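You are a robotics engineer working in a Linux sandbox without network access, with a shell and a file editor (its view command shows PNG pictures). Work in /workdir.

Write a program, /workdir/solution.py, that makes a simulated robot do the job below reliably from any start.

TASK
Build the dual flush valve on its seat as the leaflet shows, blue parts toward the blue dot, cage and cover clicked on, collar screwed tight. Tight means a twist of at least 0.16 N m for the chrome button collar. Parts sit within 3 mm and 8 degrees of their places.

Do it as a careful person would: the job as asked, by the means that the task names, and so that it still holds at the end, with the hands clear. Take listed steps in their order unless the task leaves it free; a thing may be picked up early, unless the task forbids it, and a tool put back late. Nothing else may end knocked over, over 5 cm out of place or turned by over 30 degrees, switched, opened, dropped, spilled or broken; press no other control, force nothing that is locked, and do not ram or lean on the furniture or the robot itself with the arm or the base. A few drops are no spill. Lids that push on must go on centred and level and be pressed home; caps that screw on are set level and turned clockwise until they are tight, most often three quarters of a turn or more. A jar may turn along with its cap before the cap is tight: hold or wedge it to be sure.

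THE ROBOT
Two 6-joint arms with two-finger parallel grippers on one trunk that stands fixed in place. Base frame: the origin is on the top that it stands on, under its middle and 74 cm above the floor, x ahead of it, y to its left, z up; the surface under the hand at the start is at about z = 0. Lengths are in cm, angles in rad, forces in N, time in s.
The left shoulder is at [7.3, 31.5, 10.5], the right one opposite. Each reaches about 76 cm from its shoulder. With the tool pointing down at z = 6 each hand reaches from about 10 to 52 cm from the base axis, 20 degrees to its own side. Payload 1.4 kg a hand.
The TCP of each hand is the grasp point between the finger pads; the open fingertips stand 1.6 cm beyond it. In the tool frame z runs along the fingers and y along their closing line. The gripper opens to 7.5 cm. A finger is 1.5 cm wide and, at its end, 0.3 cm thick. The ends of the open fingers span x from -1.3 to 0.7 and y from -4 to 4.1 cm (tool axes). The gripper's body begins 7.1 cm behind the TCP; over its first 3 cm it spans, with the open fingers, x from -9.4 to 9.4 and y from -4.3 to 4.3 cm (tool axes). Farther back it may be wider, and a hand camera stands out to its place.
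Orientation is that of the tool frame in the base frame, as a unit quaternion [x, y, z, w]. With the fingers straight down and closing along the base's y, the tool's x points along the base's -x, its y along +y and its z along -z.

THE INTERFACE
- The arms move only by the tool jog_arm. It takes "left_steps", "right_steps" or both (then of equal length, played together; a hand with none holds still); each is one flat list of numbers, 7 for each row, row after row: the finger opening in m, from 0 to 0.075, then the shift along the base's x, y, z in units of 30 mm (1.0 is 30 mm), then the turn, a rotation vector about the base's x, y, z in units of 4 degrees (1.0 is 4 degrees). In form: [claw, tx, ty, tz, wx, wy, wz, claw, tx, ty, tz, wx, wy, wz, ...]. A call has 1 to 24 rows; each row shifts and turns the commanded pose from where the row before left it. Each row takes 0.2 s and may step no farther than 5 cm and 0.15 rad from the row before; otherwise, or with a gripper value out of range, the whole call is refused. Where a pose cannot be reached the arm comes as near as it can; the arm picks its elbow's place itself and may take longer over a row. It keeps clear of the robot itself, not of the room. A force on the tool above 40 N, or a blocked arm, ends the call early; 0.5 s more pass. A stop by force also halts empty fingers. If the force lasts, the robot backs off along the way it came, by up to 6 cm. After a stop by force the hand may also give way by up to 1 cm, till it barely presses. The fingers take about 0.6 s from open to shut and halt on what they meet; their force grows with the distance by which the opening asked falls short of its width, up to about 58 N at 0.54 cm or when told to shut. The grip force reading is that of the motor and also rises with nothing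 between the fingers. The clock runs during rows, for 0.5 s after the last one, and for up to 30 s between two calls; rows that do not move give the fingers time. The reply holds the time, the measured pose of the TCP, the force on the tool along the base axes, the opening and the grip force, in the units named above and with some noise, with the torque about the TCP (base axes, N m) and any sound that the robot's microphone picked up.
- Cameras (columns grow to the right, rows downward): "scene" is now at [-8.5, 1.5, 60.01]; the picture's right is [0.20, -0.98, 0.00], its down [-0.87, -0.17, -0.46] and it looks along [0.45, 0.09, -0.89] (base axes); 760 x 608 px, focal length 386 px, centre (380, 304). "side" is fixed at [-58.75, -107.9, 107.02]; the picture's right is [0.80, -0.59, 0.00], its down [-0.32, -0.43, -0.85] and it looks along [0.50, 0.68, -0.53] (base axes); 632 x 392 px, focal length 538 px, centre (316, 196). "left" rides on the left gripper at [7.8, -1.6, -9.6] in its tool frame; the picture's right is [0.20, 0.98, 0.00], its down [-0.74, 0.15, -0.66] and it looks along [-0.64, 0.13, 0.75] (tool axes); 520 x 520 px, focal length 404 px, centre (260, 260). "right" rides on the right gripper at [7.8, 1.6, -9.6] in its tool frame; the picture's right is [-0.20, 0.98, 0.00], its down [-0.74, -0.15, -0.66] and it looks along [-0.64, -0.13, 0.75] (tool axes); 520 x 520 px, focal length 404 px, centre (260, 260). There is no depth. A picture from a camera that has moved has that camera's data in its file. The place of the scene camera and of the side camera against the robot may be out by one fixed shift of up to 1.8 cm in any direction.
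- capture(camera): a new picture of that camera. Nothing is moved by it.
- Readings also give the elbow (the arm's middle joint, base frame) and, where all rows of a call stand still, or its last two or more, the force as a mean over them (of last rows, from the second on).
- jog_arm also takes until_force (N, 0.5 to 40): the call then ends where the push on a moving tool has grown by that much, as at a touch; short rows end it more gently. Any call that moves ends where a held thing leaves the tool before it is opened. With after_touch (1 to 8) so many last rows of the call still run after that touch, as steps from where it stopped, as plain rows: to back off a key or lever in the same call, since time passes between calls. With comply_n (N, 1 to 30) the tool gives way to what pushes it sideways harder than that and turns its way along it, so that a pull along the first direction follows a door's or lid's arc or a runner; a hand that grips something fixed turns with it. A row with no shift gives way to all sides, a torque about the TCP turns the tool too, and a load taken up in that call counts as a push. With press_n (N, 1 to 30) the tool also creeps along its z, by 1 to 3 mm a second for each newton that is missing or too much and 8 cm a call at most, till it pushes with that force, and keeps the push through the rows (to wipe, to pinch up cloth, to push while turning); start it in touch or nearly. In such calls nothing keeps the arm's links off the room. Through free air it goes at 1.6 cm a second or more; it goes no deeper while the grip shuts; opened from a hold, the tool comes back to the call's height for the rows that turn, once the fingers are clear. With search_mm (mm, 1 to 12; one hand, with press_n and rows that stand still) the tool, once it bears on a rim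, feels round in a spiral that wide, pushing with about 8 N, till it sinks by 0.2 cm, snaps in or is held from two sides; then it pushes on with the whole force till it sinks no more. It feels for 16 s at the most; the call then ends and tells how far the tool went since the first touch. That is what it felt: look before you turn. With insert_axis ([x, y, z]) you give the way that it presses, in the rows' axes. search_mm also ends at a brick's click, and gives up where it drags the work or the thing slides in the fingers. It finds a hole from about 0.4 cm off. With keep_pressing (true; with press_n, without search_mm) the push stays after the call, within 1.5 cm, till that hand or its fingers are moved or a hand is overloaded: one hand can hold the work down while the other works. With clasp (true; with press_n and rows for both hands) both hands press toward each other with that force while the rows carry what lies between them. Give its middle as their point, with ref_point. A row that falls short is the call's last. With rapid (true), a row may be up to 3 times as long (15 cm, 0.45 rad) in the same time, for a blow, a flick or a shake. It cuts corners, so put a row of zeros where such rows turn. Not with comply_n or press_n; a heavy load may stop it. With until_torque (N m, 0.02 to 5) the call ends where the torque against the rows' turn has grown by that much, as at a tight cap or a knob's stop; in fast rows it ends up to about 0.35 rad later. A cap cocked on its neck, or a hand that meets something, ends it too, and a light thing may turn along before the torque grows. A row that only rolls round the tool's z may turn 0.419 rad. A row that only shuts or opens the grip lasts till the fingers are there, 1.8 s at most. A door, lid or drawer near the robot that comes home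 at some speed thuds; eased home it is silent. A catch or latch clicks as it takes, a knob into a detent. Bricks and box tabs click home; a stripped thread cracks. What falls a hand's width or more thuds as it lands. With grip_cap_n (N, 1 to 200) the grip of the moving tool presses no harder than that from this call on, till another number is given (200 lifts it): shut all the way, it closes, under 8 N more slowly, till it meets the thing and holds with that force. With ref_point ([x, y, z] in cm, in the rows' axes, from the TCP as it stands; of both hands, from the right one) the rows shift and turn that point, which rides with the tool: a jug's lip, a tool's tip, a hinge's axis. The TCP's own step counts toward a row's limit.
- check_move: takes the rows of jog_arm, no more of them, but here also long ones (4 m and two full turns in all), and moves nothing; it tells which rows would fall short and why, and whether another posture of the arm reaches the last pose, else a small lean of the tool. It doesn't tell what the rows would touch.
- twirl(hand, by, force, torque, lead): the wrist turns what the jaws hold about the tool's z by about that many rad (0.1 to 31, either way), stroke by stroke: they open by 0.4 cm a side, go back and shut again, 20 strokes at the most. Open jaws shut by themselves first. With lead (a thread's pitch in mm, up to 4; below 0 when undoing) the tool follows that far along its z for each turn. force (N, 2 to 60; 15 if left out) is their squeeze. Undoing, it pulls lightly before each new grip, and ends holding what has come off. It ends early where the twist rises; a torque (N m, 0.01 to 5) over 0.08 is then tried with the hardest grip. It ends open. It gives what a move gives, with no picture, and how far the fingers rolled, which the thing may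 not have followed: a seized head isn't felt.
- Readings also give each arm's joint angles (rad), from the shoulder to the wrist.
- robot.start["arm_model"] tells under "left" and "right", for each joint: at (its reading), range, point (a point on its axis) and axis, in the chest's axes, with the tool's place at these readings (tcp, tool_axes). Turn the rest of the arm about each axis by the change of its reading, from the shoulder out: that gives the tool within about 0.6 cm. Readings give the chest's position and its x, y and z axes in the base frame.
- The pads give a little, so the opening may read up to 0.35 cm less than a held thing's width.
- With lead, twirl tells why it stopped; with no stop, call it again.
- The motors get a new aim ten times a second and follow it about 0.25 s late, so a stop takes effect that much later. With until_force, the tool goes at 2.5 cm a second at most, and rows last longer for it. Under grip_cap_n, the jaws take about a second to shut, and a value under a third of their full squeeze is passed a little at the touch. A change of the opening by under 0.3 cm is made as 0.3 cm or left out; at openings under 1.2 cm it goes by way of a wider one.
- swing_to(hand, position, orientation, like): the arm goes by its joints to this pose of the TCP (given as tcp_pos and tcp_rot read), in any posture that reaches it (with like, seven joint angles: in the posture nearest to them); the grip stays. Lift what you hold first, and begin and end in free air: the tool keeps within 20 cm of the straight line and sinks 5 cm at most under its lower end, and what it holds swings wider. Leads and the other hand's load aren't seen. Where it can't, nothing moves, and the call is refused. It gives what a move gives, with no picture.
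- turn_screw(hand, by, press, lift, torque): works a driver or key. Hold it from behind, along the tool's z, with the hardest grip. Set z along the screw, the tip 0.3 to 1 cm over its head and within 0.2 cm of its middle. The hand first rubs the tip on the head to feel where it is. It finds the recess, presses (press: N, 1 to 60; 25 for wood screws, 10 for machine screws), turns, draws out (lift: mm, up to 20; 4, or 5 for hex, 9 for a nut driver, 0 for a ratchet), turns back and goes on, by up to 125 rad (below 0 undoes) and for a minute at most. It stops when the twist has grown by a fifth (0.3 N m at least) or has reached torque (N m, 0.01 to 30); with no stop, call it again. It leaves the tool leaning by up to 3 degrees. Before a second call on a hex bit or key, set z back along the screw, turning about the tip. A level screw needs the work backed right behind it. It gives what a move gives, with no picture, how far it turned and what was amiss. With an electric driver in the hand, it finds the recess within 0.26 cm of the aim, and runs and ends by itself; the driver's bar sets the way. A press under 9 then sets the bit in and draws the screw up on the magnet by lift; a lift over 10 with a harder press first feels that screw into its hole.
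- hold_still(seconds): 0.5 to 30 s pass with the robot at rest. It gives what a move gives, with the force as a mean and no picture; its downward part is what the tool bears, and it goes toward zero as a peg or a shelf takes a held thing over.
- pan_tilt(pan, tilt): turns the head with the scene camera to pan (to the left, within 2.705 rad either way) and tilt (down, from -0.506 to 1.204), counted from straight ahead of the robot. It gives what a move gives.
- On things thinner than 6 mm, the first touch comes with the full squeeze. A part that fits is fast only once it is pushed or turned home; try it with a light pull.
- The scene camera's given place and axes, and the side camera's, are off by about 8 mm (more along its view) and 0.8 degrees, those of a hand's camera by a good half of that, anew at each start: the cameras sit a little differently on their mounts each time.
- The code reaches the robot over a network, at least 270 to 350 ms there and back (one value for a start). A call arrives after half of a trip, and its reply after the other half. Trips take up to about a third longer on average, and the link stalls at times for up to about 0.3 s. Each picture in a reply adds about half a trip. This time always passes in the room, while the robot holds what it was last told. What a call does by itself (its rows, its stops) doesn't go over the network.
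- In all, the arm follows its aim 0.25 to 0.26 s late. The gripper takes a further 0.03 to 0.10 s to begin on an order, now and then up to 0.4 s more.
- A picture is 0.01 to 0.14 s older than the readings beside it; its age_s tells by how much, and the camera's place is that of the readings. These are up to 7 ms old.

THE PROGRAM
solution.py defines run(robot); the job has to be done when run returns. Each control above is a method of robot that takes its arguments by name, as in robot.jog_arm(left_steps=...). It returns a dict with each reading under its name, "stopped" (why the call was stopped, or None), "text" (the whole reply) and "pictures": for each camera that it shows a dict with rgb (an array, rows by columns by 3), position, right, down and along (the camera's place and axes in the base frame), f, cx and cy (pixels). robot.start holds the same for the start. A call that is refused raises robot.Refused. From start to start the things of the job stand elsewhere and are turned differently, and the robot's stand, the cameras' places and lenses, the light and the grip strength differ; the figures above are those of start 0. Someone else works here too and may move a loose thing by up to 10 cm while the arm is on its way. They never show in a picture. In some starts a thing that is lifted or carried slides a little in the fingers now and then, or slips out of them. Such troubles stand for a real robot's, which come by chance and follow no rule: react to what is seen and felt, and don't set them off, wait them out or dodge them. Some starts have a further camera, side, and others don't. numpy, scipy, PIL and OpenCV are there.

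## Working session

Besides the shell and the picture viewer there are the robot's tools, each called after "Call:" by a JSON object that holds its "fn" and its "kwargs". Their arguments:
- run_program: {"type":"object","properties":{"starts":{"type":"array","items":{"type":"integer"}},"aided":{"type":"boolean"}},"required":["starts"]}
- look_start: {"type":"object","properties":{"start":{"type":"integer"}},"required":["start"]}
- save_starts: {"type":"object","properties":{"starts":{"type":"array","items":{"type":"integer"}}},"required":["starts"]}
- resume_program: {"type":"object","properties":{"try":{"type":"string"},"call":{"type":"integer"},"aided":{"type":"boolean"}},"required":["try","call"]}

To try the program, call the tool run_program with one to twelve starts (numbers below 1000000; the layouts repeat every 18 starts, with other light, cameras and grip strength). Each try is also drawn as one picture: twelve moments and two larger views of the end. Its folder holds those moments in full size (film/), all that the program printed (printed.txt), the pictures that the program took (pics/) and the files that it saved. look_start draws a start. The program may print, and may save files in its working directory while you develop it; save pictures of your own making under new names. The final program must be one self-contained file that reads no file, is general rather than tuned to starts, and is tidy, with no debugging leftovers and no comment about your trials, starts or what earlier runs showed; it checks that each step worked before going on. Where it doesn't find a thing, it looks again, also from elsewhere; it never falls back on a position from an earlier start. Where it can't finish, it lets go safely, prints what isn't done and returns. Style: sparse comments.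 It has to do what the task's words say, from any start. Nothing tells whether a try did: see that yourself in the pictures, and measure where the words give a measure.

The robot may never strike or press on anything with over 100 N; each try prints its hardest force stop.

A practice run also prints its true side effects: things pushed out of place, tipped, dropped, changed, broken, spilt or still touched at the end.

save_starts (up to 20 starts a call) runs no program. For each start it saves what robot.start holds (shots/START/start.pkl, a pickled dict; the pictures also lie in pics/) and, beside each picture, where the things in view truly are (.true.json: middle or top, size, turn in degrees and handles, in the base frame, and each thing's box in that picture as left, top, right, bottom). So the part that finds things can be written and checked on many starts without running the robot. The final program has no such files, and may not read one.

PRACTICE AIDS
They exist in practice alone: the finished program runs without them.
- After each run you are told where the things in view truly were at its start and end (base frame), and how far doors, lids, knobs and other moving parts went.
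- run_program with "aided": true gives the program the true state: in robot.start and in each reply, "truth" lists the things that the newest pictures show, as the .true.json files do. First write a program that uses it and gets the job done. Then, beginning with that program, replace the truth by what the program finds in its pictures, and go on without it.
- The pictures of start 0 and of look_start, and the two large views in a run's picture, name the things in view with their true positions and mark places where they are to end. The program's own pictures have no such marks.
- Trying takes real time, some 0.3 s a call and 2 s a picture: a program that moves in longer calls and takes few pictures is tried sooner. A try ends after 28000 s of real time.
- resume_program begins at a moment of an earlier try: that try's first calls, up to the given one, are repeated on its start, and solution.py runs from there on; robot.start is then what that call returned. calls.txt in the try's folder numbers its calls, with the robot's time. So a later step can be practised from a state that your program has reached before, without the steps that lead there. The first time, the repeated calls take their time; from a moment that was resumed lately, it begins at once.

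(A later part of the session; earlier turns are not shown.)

```bash
cd /workdir && cat src/i_look.py src/h_world.py
```

```text
# ---------------------------------------------------------------- looking

class Lookout(World):
    """Finds things with the head's camera and measures them with the hands' cameras."""

    def __init__(self, robot):
        self.leaflet = Thing("leaflet", leaflet_shape(), WHITE, 1)
        self.seat = Thing("seat", seat_shape(), WOOD, 1)
        self.stand = Thing("rod stand", stand_shape(), WOOD, 2)
        self.parts = valve_parts(self.seat)
        self.rods = [part for part in self.parts if part.name.endswith("rod")]
        self.loose = [self.stand, Thing("nest", nest_shape(), WOOD, 4)] + self.parts
        super().__init__(robot, [self.leaflet, self.seat] + self.loose)
        self.head_error = None

    def built(self, *but):
        return [self.seat] + [part for part in self.parts if part.fitted and part not in but]

    def head_view(self, pan):
        self.robot.pan_tilt(pan=float(pan), tilt=1.03)
        view = View(self.robot.capture(camera="scene")["pictures"]["scene"])
        view.balls = np.vstack([POST[:-5]] + [np.vstack([robot_balls(a, a.q), base_balls(a.side)]) for a in self.arms])
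        view.balls[:, 3] += 0.8
        if self.head_error is not None:
            given, bodies = view.T, self.standing()
            tie = Tie(view, spread(1.2, 0.8))
            view.T = nudge(given, self.head_error)
            turn_view(view, self.seat, bodies, 18)
            share, amount = fit([(view, self.seat)], bodies, [view], [tie], (4, 3, 2))[0][0].support()
            if share > 0.4 and amount > 30:
                self.head_error = gap(given, view.T)
            view.T = nudge(given, self.head_error)
        return view

    def hand_view(self, arm):
        view, other = arm.picture(), self.other(arm)
        view.balls = np.vstack([robot_balls(other, other.q)[:-16], POST, base_balls(-1), base_balls(1)])
        view.screens.append((other.fingers().shape, inv(view.T) @ other.T))
        return view

    def viewpoints(self, arm, point, distances, tilts, above=80):
        """Joint angles and camera poses that show point above the fingers, with room to spare."""
        radial = np.arctan2(point[1] + 30 * arm.side, point[0] - 6)
        d, heading, tilt = (g.ravel() for g in np.meshgrid(distances, np.arange(-105, 106, 15) * DEG, np.array(tilts) * DEG))
        T = tool_pose((0, 0, 0), radial + heading, tilt)
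        in_tool = move(arm.mount, np.outer(d, unit([0, -above, 404])))
        T[:, :3, 3] = point - (T[:, :3, :3] @ in_tool[..., None])[..., 0]
        q = inverse(arm.side, T)
        k = np.flatnonzero((margin(q) > 0.15) & (T[:, 2, 3] > 10.5))
        k = k[self.room(arm, q[k], 7.5) > 1.5] if len(k) else k
        return q[k], T[k] @ arm.mount

    def views_around(self, near):
        """Ever more thorough looks over the table: from the head with the arms out of the way, then from the hands."""
        ahead = np.arctan2(near[1], near[0] + 14)
        for heading, pans in ((100, (ahead, ahead + 0.6, ahead - 0.6)), (140, (0.6, -0.6)), (20, (0.9, -0.9))):
            for arm in self.arms:
                self.park(arm, heading)
            for pan in pans:
                yield self.head_view(pan)
        spots = [np.array([x, y, 0.0]) for x in (10, 27, 44) for y in range(-60, 61, 20)]
        for spot in sorted([near * [1, 1, 0]] + spots, key=lambda p: norm(p - near)):
            arm = self.arms[int(spot[1] < 0)]
            q, _ = self.viewpoints(arm, spot, (26, 32), (-10, 0, 10, 20))
            if len(q):
                self.go(arm, q[np.abs(q[:, 4:] - (PI / 2, 0)).sum(1).argmin()])
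                yield self.hand_view(arm)

    def candidates(self, view, thing, bodies, near=None):
        found = find(view, thing, bodies, near)
        if thing in self.rods and self.stand.T is not None:
            found = [(score, T) for score, T in found if T[2, 2] < 0.5 or not self.at_stand(T)]
            for T in self.stand.T @ shift([-2.1, 2.1], 0, 0.6):
                give = spread((0.1, 0.1, 0.03), (2, 2, 1))
                found.append(track(view, thing.shape, T, bodies, give, 3) if view.arm else streak(view, thing, T))
        return sorted(found, key=lambda m: -m[0])

    def at_stand(self, T):
        return self.stand.T is not None and (np.abs(move(inv(self.stand.T), T[:3, 3])[:2]) < (4.2, 2.2)).all()

    def search(self, things, near, looks=40, sure=0.55):
        """Looks for things whose places are not known, till each is found or there is nowhere left to look from."""
        found, scores = [], {}
        for count, view in enumerate(self.views_around(near), 1):
            for thing in things:
                if scores.get(thing, 0) < sure:
                    bodies = [t for t in self.standing(thing) if scores.get(t, 1) > 0.42]
                    found += [(score, thing, T) for score, T in self.candidates(view, thing, bodies) if score > 0.25
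                              and all(norm(move(T, thing.shape.middle) - p) > 2 for p in thing.not_at)]
                    scores = self.assign(things, found)
            worst = min(scores.get(thing, 0) for thing in things)
            note("search", low={t.name: round(float(scores.get(t, 0)), 2) for t in things if scores.get(t, 0) < sure})
            if worst > (sure if count < 3 else 0.42 if count < 5 else 0.3) or count >= looks:
                break

    def assign(self, things, found):
        """Gives each thing its best place that no better match has taken."""
        scores = {}
        for thing in things:
            thing.T = None
        for score, thing, T in sorted(found, key=lambda m: -m[0]):
            middle = move(T, thing.shape.middle)
            rivals = [t for t in scores if not (self.stand in (t, thing) and {t, thing} & set(self.rods))]
            if thing.T is None and all(norm(middle - t.middle()) > 0.5 * (t.shape.radius + thing.shape.radius) for t in rivals):
                thing.T, thing.doubt, scores[thing] = T, 0.5, score
        return scores

    def survey(self):
        view = View(self.robot.start["pictures"]["scene"])
        self.leaflet.T, self.leaflet.doubt = find_leaflet(view, self.leaflet, [])[1], 1.5
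        ahead = self.leaflet.T[:3, 3] - [28, 0, 0]
        self.search([self.seat], ahead, sure=0.45)
        if self.seat.T is None:
            raise Trouble("the seat was not found")
        self.calibrate()
        self.seat.doubt, self.head_error = 0.0, np.zeros(6)
        for arm in self.arms:
            self.park(arm)
        score, T = find_leaflet(self.head_view(np.arctan2(ahead[1], 70)), self.leaflet, [self.seat])
        if score > 0.4:
            self.leaflet.T, self.leaflet.doubt = T, 0.7
        self.search(self.loose, self.seat.T[:3, 3], looks=7)
        self.robot.pan_tilt(pan=float(np.arctan2(self.seat.T[1, 3], self.seat.T[0, 3] + 14)), tilt=1.03)
        return True

    def calibrate(self):
        """Finds where the hands' cameras sit, the joints' zero errors and the seat's place, from pictures of the seat."""
        shots, mounts = [], {}
        for arm in self.arms:
            arm.jaws(7.5)
            q, _ = self.viewpoints(arm, self.seat.T[:3, 3] + UP, (23, 28, 34), (-10, 0, 10, 20, 30))
            chosen = [q[np.abs(q - np.median(q, 0)).sum(1).argmin()]]
            for _ in range(4):
                chosen.append(q[np.linalg.norm((q[:, None] - chosen) * [2, 1.5, 1.5, 1, 1.5, 0.7], axis=2).min(1).argmax()])
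            views, fits = [], []
            for goal in sorted(chosen, key=lambda c: c[0]):
                self.go(arm, goal)
                views.append(self.hand_view(arm))
                fits.append(gap(arm.given_mount, mount_from_fingers(views[-1], arm.fingers().shape, arm.given_mount)))
            mounts[arm] = nudge(arm.given_mount, np.median(fits, 0))
            shots += views
            self.park(arm)

        def model(x):
            for arm, own in zip(self.arms, x[3:].reshape(2, -1) * doubts):
                arm.zero_error, arm.mount = own[:6] + 1.7 * (1 - GEARING), pose(rot(own[6:9])) @ mounts[arm]
                foot = shift(6, -30 * arm.side)
                arm.footing = foot @ pose(rot([*own[9:11], 0]), own[11:]) @ inv(foot)
            self.seat.T = pose(rz(x[2]), (x[0], x[1], 0))
            for view in shots:
                view.T = view.arm.true_pose(view.joints) @ view.arm.mount

        def misfit(x):
            model(x)
            misses = [gap(self.seat.T, view.T @ seen) / spread(0.08, 0.2) for view, seen in sightings]
            return np.concatenate(misses + [x[3:]])

        doubts = np.r_[0.025, 0.02, 0.025, 0.04, 0.03, 0.06, 0.007, 0.007, 0.007, 0.015, 0.015, 0.4, 0.4, 0.3]
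        x = np.r_[self.seat.T[:2, 3], yaw_of(self.seat.T), 0 * doubts, 0 * doubts]
        for rough in (True, False):
            model(x)
            sightings = []
            for view in shots:
                view.screens[0] = (view.screens[0][0], inv(view.arm.mount))
                guesses = [self.seat.T] + [T for _, T in find(view, self.seat, [], self.seat.T[:3, 3])[:rough]]
                best = 0.4, None
                for T in guesses:
                    body = Body(self.seat.shape, T)
                    shift_body(view, body, [body], 40 if rough else 12)
                    edges, _ = fit([(view, body)], [body], [body], [Tie(body, spread(2, 4))], (14, 10, 6, 4, 2.5)[2 - 2 * rough:])
                    best = max(best, (edges[0].support()[0], body.T), key=lambda b: b[0])
                if best[1] is not None:
                    sightings.append((view, inv(view.T) @ best[1]))
            if any(sum(view.arm is arm for view, _ in sightings) < 2 for arm in self.arms):
                raise Trouble("the hands' cameras did not make out the seat")
            x = least_squares(misfit, x, loss="soft_l1", f_scale=2.0, x_scale=np.r_[1, 1, 0.02, np.ones(len(x) - 3)]).x
        model(x)
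        for arm in self.arms:
            arm.target = arm.q
        note("calibrated", doubts=doubts, x=x, misfit=misfit(x), shots=shots, sightings=sightings)

    def inspect(self, arm, part):
        """Measures a loose part from close by; it loses its place if it is not to be seen."""
        view, near = self.hand_view(arm), part.middle()
        if self.at_stand(part.T):
            score, T = track(view, self.stand.shape, self.stand.T, self.standing(self.stand), spread((1, 1, 0.4), (1, 1, 4)), 30)
            if score > 0.3:
                for thing in self.standing(self.stand):
                    if self.at_stand(thing.T):
                        thing.T, thing.doubt = T @ inv(self.stand.T) @ thing.T, 0.1
                self.stand.T, self.stand.doubt = T, 0.05
        bodies = self.standing(part)
        found = self.candidates(view, part, bodies, near)
        if not found or found[0][0] < 0.55:
            rolls = (0, -12, 12, -24, 24) if part.turns and abs(part.T[2, 2]) < 0.5 else (0,)
            for T in [part.T] + [T for score, T in found[:1] if score > 0.15 and len(rolls) > 1]:
                found += [track(view, part.shape, T @ pose(rz(roll * DEG)), bodies, spread((0.6, 0.6, 0.4), 4), 25) for roll in rolls]
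        score, T = max(found, key=lambda m: m[0])
        note("inspect", part=part, score=score, T=T, view=view, bodies=bodies)
        if score < 0.33:
            part.lose(near)
            part.not_at.append(near)
            raise Trouble(f"the {part.name} is not where it was seen")
        part.T, part.doubt = part.spun_like(T, part.T), 0.1

    def watch(self, worker, point, sweep):
        """Brings the other arm's camera to look at point from the side, clear of the worker's joint angles sweep."""
        arm = self.other(worker)
        q, cameras = self.viewpoints(arm, point, (22, 25, 28, 32, 37), (5, 15, 25, 35), above=50)
        taken = robot_balls(worker, sweep).reshape(-1, 4)
        sights = unit(point - cameras[:, :3, 3])
        own = unit(point - (worker.T @ worker.mount)[:3, 3])
        cost = (3 * (sights @ own) ** 2 + 4 * (sights[:, 2] + 0.45) ** 2 + 0.3 * np.abs(q - arm.target).max(1)
                + np.linalg.norm(point - cameras[:, :3, 3], axis=1) / 12)
        for k in np.argsort(cost)[:120]:
            line = beads(cameras[k, :3, 3], point - 3 * sights[k], 1.0, 12)
            if ball_gaps(robot_balls(arm, q[k], 7.5), taken) > 4.5 and ball_gaps(line, robot_balls(worker, worker.q)[:-16]) > 0.5:
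                way = self.route(arm, q[k])
                if way is not None:
                    arm.swing(way)
                    return [arm]
        if ball_gaps(robot_balls(arm, arm.q), taken) < 4.5:
            self.park(arm)
        return []

    def valve_views(self, arms, part):
        """New pictures, with the cameras' poses fitted to what is built of the valve."""
        views = [self.hand_view(arm) for arm in arms]
        built, bodies = self.built(part), self.standing(part) + [part]
        ties = [Tie(view, spread(0.3, 0.4)) for view in views]
        for view, tie in zip(views, ties):
            fit([(view, thing) for thing in built], bodies, [view], [tie], (8, 4))
        return views, ties, built, bodies

    def sight_held(self, arm, watchers):
        """Measures how the arm holds its part; gives the shift from the valve's frame to the frame the arm moves in."""
        part = arm.held
        part.T = arm.T @ arm.grip
        views, ties, built, bodies = self.valve_views([arm] + watchers, part)
        part.T = views[0].T @ inv(arm.mount) @ arm.grip
        ties.append(Tie(part, spread((0.4, 0.15, 0.4), (1.5, 6, 1.5)), base=views[0], handle=inv(arm.grip)))
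        shift_body(views[0], part, bodies, 16)
        fit([(views[0], part)], bodies, [part], ties[-1:], (8, 5))
        edges, _ = fit([(view, thing) for view in views for thing in built + [part]], bodies, views + [part], ties, (5, 3, 2))
        tool = views[0].T @ inv(arm.mount)
        note("held", part=part, edges=edges, views=views, moved=gap(arm.grip, inv(tool) @ part.T), local=gap(tool, arm.T))
        arm.grip = inv(tool) @ part.T
        return arm.T @ inv(tool)

    def sight_placed(self, arms, part):
        """Measures where a part that was let go sits on the valve; gives how well the pictures show it there."""
        views, ties, built, bodies = self.valve_views(arms, part)
        ties.append(Tie(part, spread(0.3, 3)))
        edges, _ = fit([(view, thing) for view in views for thing in built + [part]], bodies, views + [part], ties, (8, 5, 3, 2))
        note("placed", part=part, edges=edges, views=views)
        support = np.array([e.support() for e in edges if e.body is part])
        return support[:, 0] @ support[:, 1] / (support[:, 1].sum() + 1e-6)
# ---------------------------------------------------------------- keeping clear

POST = np.vstack([beads((0, 0, -1), (0, 0, 3), 5.5, 2), beads((0, 0, 7), (-14, 0, 45), 3.0, 10),
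                  beads((-14, 0, 50), (-9, 0, 59), 7.0, 2)])
POSTURES = np.array([(0.0, 1.2, 1.4), (-0.25, 1.5, 1.2), (-0.9, 2.1, 1.0)])


def base_balls(side):
    return np.vstack([beads((6, -30 * side, 1), (6, -30 * side, 9), 4.6, 3),
                      beads((6, -37 * side, -3), (6, -23 * side, -3), 4.6, 6)])


def guard_balls(side):
    """The room around an arm's foot that the robot keeps its hands out of."""
    return np.vstack([beads((6, -30 * side, 1), (6, -30 * side, 10.3), 6.9, 4),
                      beads((6, -37.7 * side, 3), (6, -22.3 * side, 3), 4.7, 7)])


def ball_gaps(balls, others):
    """The least distance from each set of balls (... x n x 4) to the others."""
    a, b = balls[..., :3], others[:, :3]
    d = np.sqrt(np.maximum((a * a).sum(-1)[..., None] + (b * b).sum(-1) - 2 * a @ b.T, 0))
    return (d - balls[..., 3:] - others[:, 3]).min((-1, -2))


def robot_balls(arm, q, width=None):
    """Balls that fill the arm, the gripper's body and, more roughly, the fingers."""
    width = arm.width if width is None else width
    fingers = [beads((x, s * (width / 2 + 0.5), z), (-1, s * (width / 2 + 0.8), -4), 1.1, 4)
               for s in (-1, 1) for x, z in ((0, 0.8), (-5, -4))]
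    hand = carry_balls(forward(arm.side, q), np.vstack([palm_balls(arm.side, width)] + fingers))
    return np.concatenate([arm_balls(arm.side, q), hand], -2)


class World:
    """The arms and the things on the table, and the room between them."""

    def __init__(self, robot, things):
        self.robot, self.things = Listener(robot), things
        self.arms = [Arm(self.robot, name) for name in SIDE]

    def other(self, arm):
        return self.arms[arm is self.arms[0]]

    def standing(self, *but):
        held = [arm.held for arm in self.arms]
        return [t for t in self.things if t.T is not None and t not in but and t not in held]

    def gaps(self, balls, but=()):
        """The least distance from each set of balls to the table and to the things on it."""
        flat = balls.reshape(-1, 4)
        d = flat[:, 2] - flat[:, 3]
        for thing in self.standing(*but):
            reach = thing.shape.radius + thing.doubt + 2.5 + flat[:, 3]
            k = np.flatnonzero(((flat[:, :3] - thing.middle()) ** 2).sum(1) < reach ** 2)
            if len(k):
                local = move(inv(thing.T), flat[k, :3])
                d[k] = np.minimum(d[k], thing.shape.distance(local) - flat[k, 3] - thing.doubt)
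        return d.reshape(balls.shape[:-1]).min(-1)

    def room(self, arm, q, width, but=(), other=False):
        """How much room the arm has at joint angles q (n x 6); its bulky parts count as larger than they are."""
        bulk = robot_balls(arm, q, width)
        fine = np.concatenate([bulk[:, 2:-16] + [0, 0, 0, 0.4], carry_balls(forward(arm.side, q), finger_balls(width))], 1)
        room = self.gaps(fine, but)
        room = np.minimum(room, ball_gaps(bulk, np.vstack([POST, guard_balls(-arm.side)])) - 1.0)
        room = np.minimum(room, ball_gaps(bulk[:, 14:], guard_balls(arm.side)))
        upper = bulk[:, None, :7, :3] - bulk[:, 19:, None, :3]
        room = np.minimum(room, (np.linalg.norm(upper, axis=-1) - bulk[:, 19:, None, 3]).min((1, 2)) - 5.0)
        if other:
            other = self.other(arm)
            room = np.minimum(room, ball_gaps(bulk, robot_balls(other, other.q)) - 3.0)
        return room

    def route(self, arm, goal, detours=150, high=9.0):
        """Corners of a way in joint angles to goal that keeps clear, and high between its ends, or None."""
        start, load = arm.target, None
        width = arm.width if arm.held else arm.opening
        if arm.held:
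            points = arm.held.shape.points
            points = move(arm.grip, points[::len(points) // 50 + 1])
            load = np.c_[points, np.full(len(points), 0.2)]

        def survey(q):
            T = forward(arm.side, q)
            room = np.minimum(self.room(arm, q, width, other=True), 30 * margin(q))
            if load is not None:
                balls = carry_balls(T, load)
                room = np.minimum(room, np.minimum(self.gaps(balls), ball_gaps(balls, POST)))
            return T[:, :3, 3], room

        ends, end_room = survey(np.array([start, goal]))
        known = {}

        def clear(a, b):
            key = a.tobytes() + b.tobytes()
            if key not in known:
                at, room = survey(np.linspace(a, b, int(np.abs(b - a).max() / 0.05) + 3))
                away = at[:, None] - ends
                need = np.minimum((end_room - 0.15 + 0.2 * np.linalg.norm(away, axis=2)).min(1), 1.5)
                floor = (ends[:, 2] - 1 + 0.4 * np.maximum(np.linalg.norm(away[..., :2], axis=2) - 4, 0)).min(1)
                known[key] = (room >= need).all() and (at[:, 2] >= np.minimum(floor, high + 1.6)).all()
            return known[key]

        def lifted(q):
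            return [q] + [q + share * np.r_[0, posture - q[1:4], 0, 0] for posture in POSTURES for share in (0.3, 0.6, 1)]

        def length(way):
            return sum(np.abs(b - a).max() + 0.3 * norm(b - a) + 0.3 for a, b in zip(way, way[1:]))

        ways = [[start] + [q for q in (a, b) if q is not start and q is not goal] + [goal]
                for a in lifted(start) for b in lifted(goal)]
        random = np.random.default_rng(0)
        for _ in range(detours):
            middle = start + random.random() * (goal - start) + random.normal(0, 0.35, 6) - [0, 0.3, 0.1, 0.1, 0, 0]
            if margin(middle) > 0.1:
                ways += [[start, middle, goal], [start, lifted(start)[1], middle, lifted(goal)[1], goal]]
        for way in sorted(ways, key=length):
            if all(clear(a, b) for a, b in zip(way, way[1:])):
                return way[1:]
        return self.route(arm, goal, detours, 0.0) if high and detours else None

    def go(self, arm, goal):
        """Takes the arm to the joint angles goal, after getting the other one out of its way if need be."""
        way = None
        if self.room(arm, goal[None], arm.opening, other=True)[0] > min(1.5, self.room(arm, goal[None], arm.opening)[0]) - 1e-6:
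            way = self.route(arm, goal, 0)
        if way is None:
            self.park(self.other(arm))
            way = self.route(arm, goal)
        if way is None:
            raise Trouble(f"no clear way for the {arm.name} arm")
        arm.swing(way)

    def park(self, arm, heading=100):
        goal = np.r_[-heading * DEG, POSTURES[0], PI / 2, 0]
        if np.abs(goal - arm.target).max() > 0.05:
            way = self.route(arm, goal)
            if way is None:
                raise Trouble(f"no clear way to park the {arm.name} arm")
            arm.swing(way)
```

```bash
cd /workdir && cat src/j_plan.py src/c_parts.py
```

```text
# ---------------------------------------------------------------- planning grasps

LOOK, HOVER, REGRASP, PITCH = 6.0, 0.7, 5.0, 0.2
HEIGHTS = np.array([0, 0.15, 0.3, 0.6, 0.9, 1.3, 1.8, 2.5, 3.5, 5, 7])


def opening_for(width):
    return np.minimum(width + 2.2, 7.3)


@lru_cache(maxsize=None)
def grasps(part):
    """Tool poses in the part's frame, what speaks against each, and in which of its rests each can be taken."""
    headings = [h for h in np.arange(24 if part.turns else 1) * 15 * DEG if part.pinch(h)[2] < 1.1]
    tilts = np.r_[-175:-30:10, -30:40:5, 45:185:10] * DEG
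    heading, tilt, hold, depth = (g.ravel() for g in np.meshgrid(headings, tilts, part.holds, (0.4, 1.0)))
    x, y, stagger = np.array([part.pinch(h) for h in headings])[np.searchsorted(headings, heading)].T
    G = tool_pose(np.c_[x, y, hold], heading, tilt)
    G = G @ shift(-0.05 - 0.3 * np.sin(2 * tilt) * (depth < 0.5), 0, depth - 1.72)
    cost = 0.4 * (depth < 0.5) + 0.25 * np.array([part.holds.index(h) for h in hold]) + 3 * stagger
    cost += 0.5 * (part.across is None) * (np.abs(np.cos(heading)) > 0.7)
    usable = np.zeros((len(part.rests), len(G)), bool)
    for width in np.unique(part.widths(G)):
        k = np.flatnonzero(part.widths(G) == width)
        for opening, back in ((width + 0.7, 0), (opening_for(width), 1), (opening_for(width), 2.5)):
            balls = carry_balls(G[k] @ shift(z=-back), np.vstack([finger_balls(opening), palm_balls(1, opening)]))
            room = part.shape.distance(balls[..., :3].reshape(-1, 3)).reshape(len(k), -1) - balls[..., 3]
            k = k[room.min(1) > 0.05]
        hand = np.vstack([finger_balls(width + 0.7), palm_balls(1, width), palm_balls(-1, width)])
        for i, rest in enumerate(part.rests):
            for spin in part.alike()[::6] if part.turns == 0 else [np.eye(4)]:
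                T = rest @ spin @ G[k]
                balls = carry_balls(T, hand)
                usable[i, k] |= (np.abs(T[:, 2, 1]) < 0.05) & (T[:, 2, 2] < -0.45) & ((balls[..., 2] - balls[..., 3]).min(1) > 0.1)
    k = usable.any(0)
    return G[k], cost[k], usable[:, k]


def strain(q):
    """What speaks against working at joint angles q; infinite where a joint is too near its end."""
    m = margin(q)
    return np.where(m > 0.11, 4 * np.maximum(0.3 - m, 0) + 0.5 * (q[..., 4] - PI / 2) ** 2 + 0.05 * q[..., 5] ** 2, np.inf)


class Planner(Lookout):
    """Chooses the hand and the grasp for a part, and where to set it down in between if no single grasp will do."""

    def rooms(self, arm, part, q, openings):
        """The room around the arm, but for the part, at joint angles q (m x n x 6) with jaws this wide open (n)."""
        room = np.zeros(q.shape[:2])
        for opening in np.unique(openings):
            room[:, openings == opening] = [self.room(arm, step[openings == opening], opening, [part]) for step in q]
        return room

    def table_costs(self, arm, part, poses, G, exact):
        """For each pose of the part (n) and grasp (m), the cost of taking it or setting it down, and the best spin."""
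        spins = part.alike()
        T = poses[:, None, None] @ spins[None, :, None] @ G
        cost = np.full(T.shape[:3], np.inf)
        k = np.nonzero((np.abs(T[..., 2, 1]) < (0.45 if exact and part.across else 0.12)) & (T[..., 2, 2] < -0.43))
        T = T[k]
        q = inverse(arm.side, np.array([T, T @ shift(z=-LOOK), shift(z=3) @ T, T @ shift(z=-2.5)][:4 if exact else 2]))
        c = strain(q).max(0) + (np.arccos(-T[:, 2, 2].clip(-1, 1)) / 0.8) ** 2 + 5 * np.abs(T[:, 2, 1])
        ok = np.flatnonzero(c < np.inf)
        if exact and len(ok):
            room = self.rooms(arm, part, q[:, ok], opening_for(part.widths(G[k[2][ok]]))).min(0)
            c[ok] += np.where(room > 0.08, 2 * np.maximum(0.6 - room, 0), np.inf)
        cost[k] = c
        return cost.min(1), spins[cost.argmin(1)]

    def release_costs(self, arm, part, T, least):
        """For tool poses T at the part's home (n), what speaks against letting go at each of HEIGHTS (m x n)."""
        heights = HEIGHTS[HEIGHTS < part.clear]
        room = self.rooms(arm, part, inverse(arm.side, shift(z=heights)[:, None] @ T), part.widths(inv(part.home()) @ T) + 0.7)
        room = np.minimum.accumulate(room[::-1])[::-1]
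        allowed = (room > least) & (heights <= (0 if part.push or part.name == "collar" else part.entry - 0.25))[:, None]
        return np.where(allowed, 2 * np.maximum(0.4 - room, 0) + 4 * heights[:, None] / (part.entry + 0.5), np.inf)

    def release_height(self, arm, home):
        """How high above home the held part must be let go for the fingers to keep clear of the valve."""
        for least in (0.1, 0.0, -0.15):
            costs = self.release_costs(arm, arm.held, (home @ inv(arm.grip))[None], least)[:, 0]
            if costs.min() < np.inf:
                return HEIGHTS[costs.argmin()]
        raise Trouble(f"the {arm.held.name} sits badly in the fingers")

    def goal_costs(self, arm, part, G, push):
        """For each grasp, the cost of fitting the part, and its best spin."""
        spins = part.alike()
        T = (part.home() @ spins[:, None] @ G).reshape(-1, 4, 4)
        q = inverse(arm.side, shift(z=np.linspace(0, max(part.clear + HOVER, 3), 4))[:, None] @ T)
        lean = np.arccos(-T[:, 2, 2].clip(-1, 1))
        cost = strain(q).max(0) + ((lean - 0.15) / 0.42) ** 2 + 3 * np.maximum(T[:, 2, 0], 0)
        cost[(lean > 0.95) | (margin(q[0] + windup(arm.side, q[0], push * 1.3)) < 0.08)] = np.inf
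        ok = np.flatnonzero(cost < np.inf)
        if len(ok):
            cost[ok] += self.release_costs(arm, part, T[ok], 0.1).min(0)
        cost = cost.reshape(len(spins), -1)
        strokes = 12 / np.maximum(np.isfinite(cost).sum(0), 1) * (part.name == "collar")
        return cost.min(0) + strokes, spins[cost.argmin(0)]

    def free_spots(self, part, count):
        """Places on the table with room around them, spread out."""
        x, y = (g.ravel() for g in np.meshgrid(np.arange(12, 47, 2.0), np.arange(-46, 47, 2.0)))
        spots = np.c_[x, y + self.seat.T[1, 3], 0 * x]
        room = np.linalg.norm(spots[:, None, :2] - [(0, 0), (6, 30), (6, -30)], axis=2).min(1) - 12
        for thing in self.standing(part):
            room = np.minimum(room, thing.shape.distance(move(inv(thing.T), spots + 0.3 * UP)) - 5 * (thing is self.leaflet))
        room[np.linalg.norm(spots[:, None, :2] - [(6, 30), (6, -30)], axis=2).min(1) > 47] = 0
        chosen = []
        while len(chosen) < count and room.max() > part.shape.radius + 1:
            chosen.append(spots[np.minimum(room, part.shape.radius + 8).argmax()])
            room[np.linalg.norm(spots - chosen[-1], axis=1) < 9] = 0
        return chosen

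    def stops(self, part, count=14):
        """Poses on the table at which the part may be set down, with the index of each one's rest."""
        poses = [(pose(rz(yaw), spot) @ rest, i) for spot in self.free_spots(part, count) for i, rest in enumerate(part.rests)
                 for yaw in (np.arange(24) * 15 * DEG if part.turns or i else [0])]
        return np.array([T for T, _ in poses]).reshape(-1, 4, 4), np.array([i for _, i in poses], int)

    def plan(self, part):
        """The next move: arm, the part's pose now, grasp, the pose to carry it to, and whether that is its home."""
        G, own, usable = grasps(part)
        takes, spins = (np.array(a)[:, 0] for a in zip(*(self.table_costs(arm, part, part.T[None], G, True) for arm in self.arms)))
        homes, home_spins = (np.array(a) for a in zip(*(self.goal_costs(arm, part, G, part.push) for arm in self.arms)))
        takes = takes + own + self.dislike(part, spins, G)
        a, g = np.unravel_index((takes + homes).argmin(), takes.shape)
        direct = self.arms[a], part.T @ spins[a, g], G[g], part.goal @ home_spins[a, g], True
        if takes[a, g] + homes[a, g] < takes.min() + homes.min() + REGRASP:
            note("plan", part=part, cost=(takes[a, g], homes[a, g]), G=G[g], arm=self.arms[a])
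            return direct
        poses, rests = self.stops(part)
        stop = np.full((len(poses), 2, len(G)), np.inf, np.float32)
        stop_spins = {}

        def weigh(rows, exact):
            k = np.flatnonzero(usable[rests[rows[0]]])
            for i, arm in enumerate(self.arms):
                stop[rows[:, None], i, k], spin = self.table_costs(arm, part, poses[rows], G[k], exact)
                if exact:
                    stop_spins[rows[0], i] = dict(zip(k, spin[0]))

        for rest in np.unique(rests):
            for rows in np.array_split(np.flatnonzero(rests == rest), 14):
                if len(rows):
                    weigh(rows, False)
        for _ in range(40 if len(poses) else 0):
            onward = homes
            for _ in range(3):
                from_stop = (stop + own + onward).min((1, 2)) + REGRASP
                onward = np.minimum(homes, (stop + from_stop[:, None, None]).min(0))
            a, g = np.unravel_index((takes + onward).argmin(), takes.shape)
            if takes[a, g] + onward[a, g] == np.inf:
                break
            chain_of, holding = [], (a, g)
            while onward[holding] < homes[holding] and len(chain_of) < 4:
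                chain_of.append((stop[(slice(None), *holding)] + from_stop).argmin())
                holding = np.unravel_index((stop[chain_of[-1]] + own + onward).argmin(), takes.shape)
            if not chain_of:
                return direct
            unsure = [p for p in chain_of if (p, 0) not in stop_spins]
            if not unsure:
                note("plan", part=part, cost=(takes[a, g], onward[a, g]), G=G[g], arm=self.arms[a], chain=poses[chain_of])
                return self.arms[a], part.T @ spins[a, g], G[g], poses[chain_of[0]] @ stop_spins[chain_of[0], a][g], False
            weigh(np.array(unsure[:1]), True)
        if (takes + homes).min() < np.inf:
            return direct
        raise Trouble(f"no grasp brings the {part.name} to its place")

    def dislike(self, part, spins, G):
        """A cost for grasps like those that have failed on this part."""
        R = (part.T @ spins @ G)[..., :3, :3]
        cost = np.zeros(R.shape[:2])
        for arm, failed in part.failed:
            a = self.arms.index(arm)
            cost[a] += 3 * np.exp(-((R[a] - failed[:3, :3]) ** 2).sum((1, 2)) / 0.3)
        return cost
def ring(material, inner, outer, height, bevel=0.0, mouth=0.0):
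    """A ring with bevelled outer corners and a bevelled bore."""
    profile = [(inner + mouth, 0), (outer - bevel, 0), (outer, bevel), (outer, height - bevel), (outer - bevel, height),
               (inner + mouth, height), (inner, height - mouth), (inner, mouth), (inner + mouth, 0)]
    return Shape().turned(material, [p for p, before in zip(profile, [None] + profile) if p != before])


def seat_shape():
    s = Shape().box(WOOD, -8.2, 8.2, -5.2, 5.2, 0, 1.2).turned(WHITE, [(3.9, 1.2), (3.9, 2.4), (0, 2.4)])
    s.turned(WHITE, [(2.95, 2.4), (2.95, 2.65), (2.8, 2.8), (2.6, 2.8), (2.45, 2.65), (2.45, 2.4)])
    s.disc(BLACK, (0, 0), 1.17, 2.4)
    for a in (-1, 1):
        s.box(WHITE, 3 * a, 6.2 * a, -1.28, 1.28, 1.2, 2.398).disc(BLUE if a > 0 else GREEN, (7.2 * a, 0), 0.68, 1.2)
        for b in (-1, 1):
            s.box(WHITE, 4.4 * a, 6 * a, 0.85 * b, 1.28 * b, 2.4, 2.95).disc(STEEL, (7.5 * a, 4.5 * b), 0.33, 1.2)
    return s.done(0.4)


def stand_shape():
    s = Shape().box(WOOD, -4.2, 4.2, -1.8, 1.8, 0, 0.6)
    for a in (-1, 1):
        s.turned(WOOD, [(0.7, 0.6), (0.7, 2), (0.4, 2), (0.4, 0.6)], (2.1 * a, 0))
        for b in (-1, 1):
            s.disc(STEEL, (3.5 * a, 1.1 * b), 0.33, 0.6)
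    return s.done(0.25)


def nest_shape():
    s = Shape().box(WOOD, -2.5, 2.5, -2.5, 2.5, 0, 0.6)
    return s.turned(WOOD, [(1.7, 0.6), (1.7, 1.3), (1.1, 1.3), (1.1, 0.6)]).done()


def leaflet_shape():
    foot = [(-9.65, -21, 0), (9.65, -21, 0), (9.65, 21, 0), (-9.65, 21, 0)]
    return Shape().block(WHITE, foot, [(5.5, -21, 26.4), (5.8, -21, 26.4), (5.8, 21, 26.4), (5.5, 21, 26.4)]).done(1)


def tube_shape():
    return Shape().turned(GREY, [(0.78, 0), (1, 0), (1, 0.7), (2.1, 0.7), (2.1, 1), (2, 1.1), (1.09, 1.1), (1.09, 7.7),
                                 (0.99, 7.8), (0.78, 7.8), (0.78, 0)]).done()


def cage_shape():
    s = ring(WHITE, 3.02, 3.5, 0.9).turned(WHITE, [(2.58, 3.4), (2.8, 3.4), (2.8, 8.8), (2.58, 8.8), (2.58, 3.4)])
    for a in (-1, 1):
        s.box(WHITE, 3.3 * a, 6 * a, -0.78, 0.78, 0.002, 0.898)
        s.turned(BLUE if a > 0 else GREEN, [(0.7, 0.9), (0.7, 2.96), (0.3, 2.96), (0.3, 10.3), (0.2, 10.4), (0, 10.4)],
                 (5 * a, 0))
    for k in range(4):
        ends = [[(r0, -0.5, z), (r1, -0.5, z), (r1, 0.5, z), (r0, 0.5, z)] for r0, r1, z in ((3.05, 3.47, 0.8), (2.48, 2.9, 3.7))]
        s.block(WHITE, *(np.array(ends) @ rz(PI / 4 + k * PI / 2).T))
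    return s.done(0.35)


def cover_shape():
    s = Shape().turned(GREY, [(0, 0), (2.8, 0), (2.8, 0.8), (2.7, 0.9), (2.4, 0.9), (2.4, 2.15), (2.25, 2.3), (2.08, 2.3),
                              (2.08, 0.8), (0, 0.8)])
    for a in (-1, 1):
        s.turned(GREY, [(0.64, 0.8), (0.64, 2.4), (0.45, 2.4), (0.33, 2.28), (0.33, 0.8)], (a, 0))
        s.box(GREY, 2.6 * a, 4.55 * a, -0.6, 0.6, 0.002, 0.818)
        s.turned(GREY, [(0.32, 0), (0.8, 0), (0.8, 0.82), (0.32, 0.82), (0.32, 0)], (5 * a, 0))
    return s.done(0.25)


def collar_shape():
    return Shape().turned(CHROME, [(2.5, 0), (2.85, 0), (2.85, 1.5), (2.8, 1.5), (2.8, 3.25), (2.65, 3.4), (2.25, 3.4),
                                   (2.13, 3.28), (2.13, 1.4), (2.5, 1.4), (2.5, 0)]).done()


def rod_shape(colour):
    return Shape().turned(colour, [(0, 0), (0.22, 0), (0.29, 0.08), (0.29, 3.72), (0.22, 3.8), (0, 3.8)]).done(0.2)


def button_shape(colour):
    a = np.linspace(-1, 1, 13) * np.arccos(0.08 / 2.045)
    s = Shape().prism(WHITE, 2.045 * np.c_[np.cos(a), np.sin(a)], 0, 2.2).disc(colour, (1.03, 0), 0.58, 2.2)
    return s.turned(GREY, [(0, -0.004), (0.4, -0.004)], (1, 0)).done(0.25)


@lru_cache(maxsize=None)
def jaws_shape(width):
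    """Both fingers, in tool axes."""
    levels = [(1.6, -0.3, 0.28), (1.2, -0.8, 0.38), (-1.02, -2.96, 0.76), (-3.33, -4.95, 1.71), (-5.12, -8.15, 2.45)]
    s = Shape()
    for side in (-1, 1):
        sections = [[(x, side * (y + width / 2), z) for x, y in ((0.72, lean), (far, lean), (far, back), (0.72, back))]
                    for z, far, back in levels for lean in [0.053 * (1.6 - z) - 0.04]]
        for a, b in zip(sections, sections[1:]):
            s.block(FINGER, a, b)
    return s.done(0.25)


class Thing(Body):
    """Something on the table; T is where it is believed to be, give or take doubt, or None.

    turns: how many turns about its axis look alike (0: all). lies: how else than upright it may rest.
    """

    def __init__(self, name, shape, colour, turns, lies=()):
        super().__init__(shape, None)
        self.name, self.colour, self.turns, self.doubt = name, colour, turns, 0.0
        self.rests = []
        for R in (np.eye(3), *lies):
            middle = R @ shape.middle
            self.rests.append(pose(R, (-middle[0], -middle[1], -(shape.points @ R[2]).min())))
        self.odds, self.not_at = [1.0] + [0.7] * len(lies), []

    def alike(self):
        """The turns about its axis that leave it looking the same."""
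        return pose(rz(np.arange(self.turns or 24) * 2 * PI / (self.turns or 24)))

    def spun_like(self, T, like):
        """T turned about the thing's axis, as far as that leaves it looking the same, to be nearest to like."""
        M = T[:3, :3].T @ like[:3, :3]
        angle = np.arctan2(M[1, 0] - M[0, 1], M[0, 0] + M[1, 1])
        return T @ pose(rz(angle - (wrap(angle, 2 * PI / self.turns) if self.turns else 0)))

    def at_rest(self, T):
        """The pose in which it comes to rest if it is let go at T."""
        poses = T @ self.alike()
        _, i, k = min((norm(P[2, :3] - R[2, :3]), i, k) for i, P in enumerate(poses) for k, R in enumerate(self.rests))
        M = poses[i, :3, :3] @ self.rests[k][:3, :3].T
        yaw = np.arctan2(M[1, 0] - M[0, 1], M[0, 0] + M[1, 1])
        return pose(rz(yaw), move(T, self.shape.middle) * [1, 1, 0]) @ self.rests[k]


class Part(Thing):
    """A part of the valve.

    It belongs at goal in the frame of base. It is clear of the valve from clear above there, and its close fit begins
    at entry. The jaws take it where it is this far across (None: all of it), at one of the heights holds and with the
    force squeeze; it clicks under push.
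    """

    def __init__(self, name, shape, colour, turns, lies, base, goal, entry, across, holds, squeeze, clear=0.0, push=0.0):
        super().__init__(name, shape, colour, turns, lies)
        self.base, self.goal, self.entry, self.clear, self.push = base, goal, entry, max(entry, clear), push
        self.across, self.holds, self.squeeze = across, holds, squeeze
        self.fitted, self.failed, self.last_seen, self.twin = False, [], None, None

    def widths(self, G):
        """How wide the part is between the jaws, for tool poses G in its frame."""
        if self.across:
            return np.full(G.shape[:-2], self.across)
        return np.ptp(G[..., :3, 1] @ self.shape.points.T, axis=-1).round(1)

    def pinch(self, heading):
        """Where level jaws that close across heading meet the part: the middle, and how far the two places are staggered."""
        if self.across:
            return 0.0, 0.0, 0.0
        points = self.shape.points[self.shape.points[:, 2] >= 0] @ rz(heading)
        low, high = (points[s * points[:, 1] > (s * points[:, 1]).max() - 0.02].mean(0) for s in (-1, 1))
        return *(rz(heading) @ (low + high) / 2)[:2], abs(high[0] - low[0])

    def lose(self, near, fell=False):
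        """Forgets where the part is; after a fall it may lie any way up."""
        self.T, self.last_seen, self.fitted = None, near, False
        if fell:
            self.odds, self.not_at = [1.0] * len(self.rests), []

    def home(self):
        return self.base.T @ self.goal

    def misses_by(self, T, goal):
        """About how far sideways the part's rim at T is from where it is at goal, after sinking."""
        d = gap(T, goal)
        return norm(np.r_[d[:2], 2.5 * d[3:5], 0.7 * self.shape.radius * d[5] * (self.turns > 0)])


def valve_parts(seat):
    """The parts in the leaflet's order; the seat's x axis points to the blue dot."""
    side, over = [rx(PI / 2)], [rx(PI)]
    washer = Part("washer", ring(RED, 1.1, 2.4, 1.0, 0.1, 0.1).done(), RED, 0, [], seat, shift(z=2.4), 0.55, 4.8, [0.85], 8)
    tube = Part("lift tube", tube_shape(), GREY, 0, [rx(98.5 * DEG)], washer, shift(z=0.3), 0.7, 2.18, [6.6, 4.0], 20)
    cage = Part("cage", cage_shape(), WHITE, 1, [rx(-95 * DEG), rx(95 * DEG)], seat, shift(z=2.4), 0.55, 5.6, [7.8, 6.8, 5.4],
                45, clear=8.1, push=26)
    cage.odds = [0.95, 1.0, 0.9]
    floats = [Part(f"{name} float", ring(colour, 0.34, r, h, 0.2, 0.15).done(0.25), colour, 0, side, cage, shift(x, 0, 2.96),
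                   7.44, 2 * r, [h - 0.9, h / 2], 15) for name, colour, r, h, x in (("blue", BLUE, 1.8, 4.2, 5), ("green", GREEN, 1.5, 2.6, -5))]
    cover = Part("cover", cover_shape(), GREY, 2, over, cage, shift(z=8.8), 1.6, 4.8, [1.7], 45, push=26)
    colours = (("blue", BLUE, 0), ("green", GREEN, PI))
    rods = [Part(f"{name} push rod", rod_shape(colour), colour, 0, side, cover, pose(rz(yaw)) @ shift(1, 0, 0.87), 1.55, 0.58,
                 [3.1, 1.9], 15) for name, colour, yaw in colours]
    collar = Part("collar", collar_shape(), CHROME, 0, side + over, cover, shift(z=0.9), 1.4, 5.6, [2.4], 25, clear=3.8)
    buttons = [Part(f"{name} button", button_shape(colour), WHITE, 1, over + [ry(PI / 2), ry(-PI / 2)], cover,
                    pose(rz(yaw), (0, 0, 3.47)), 1.2, None, [1.85], 15, clear=2.2) for name, colour, yaw in colours]
    buttons[0].twin, buttons[1].twin = buttons[::-1]
    return [washer, tube, cage, *floats, cover, *rods, collar, *buttons]
```

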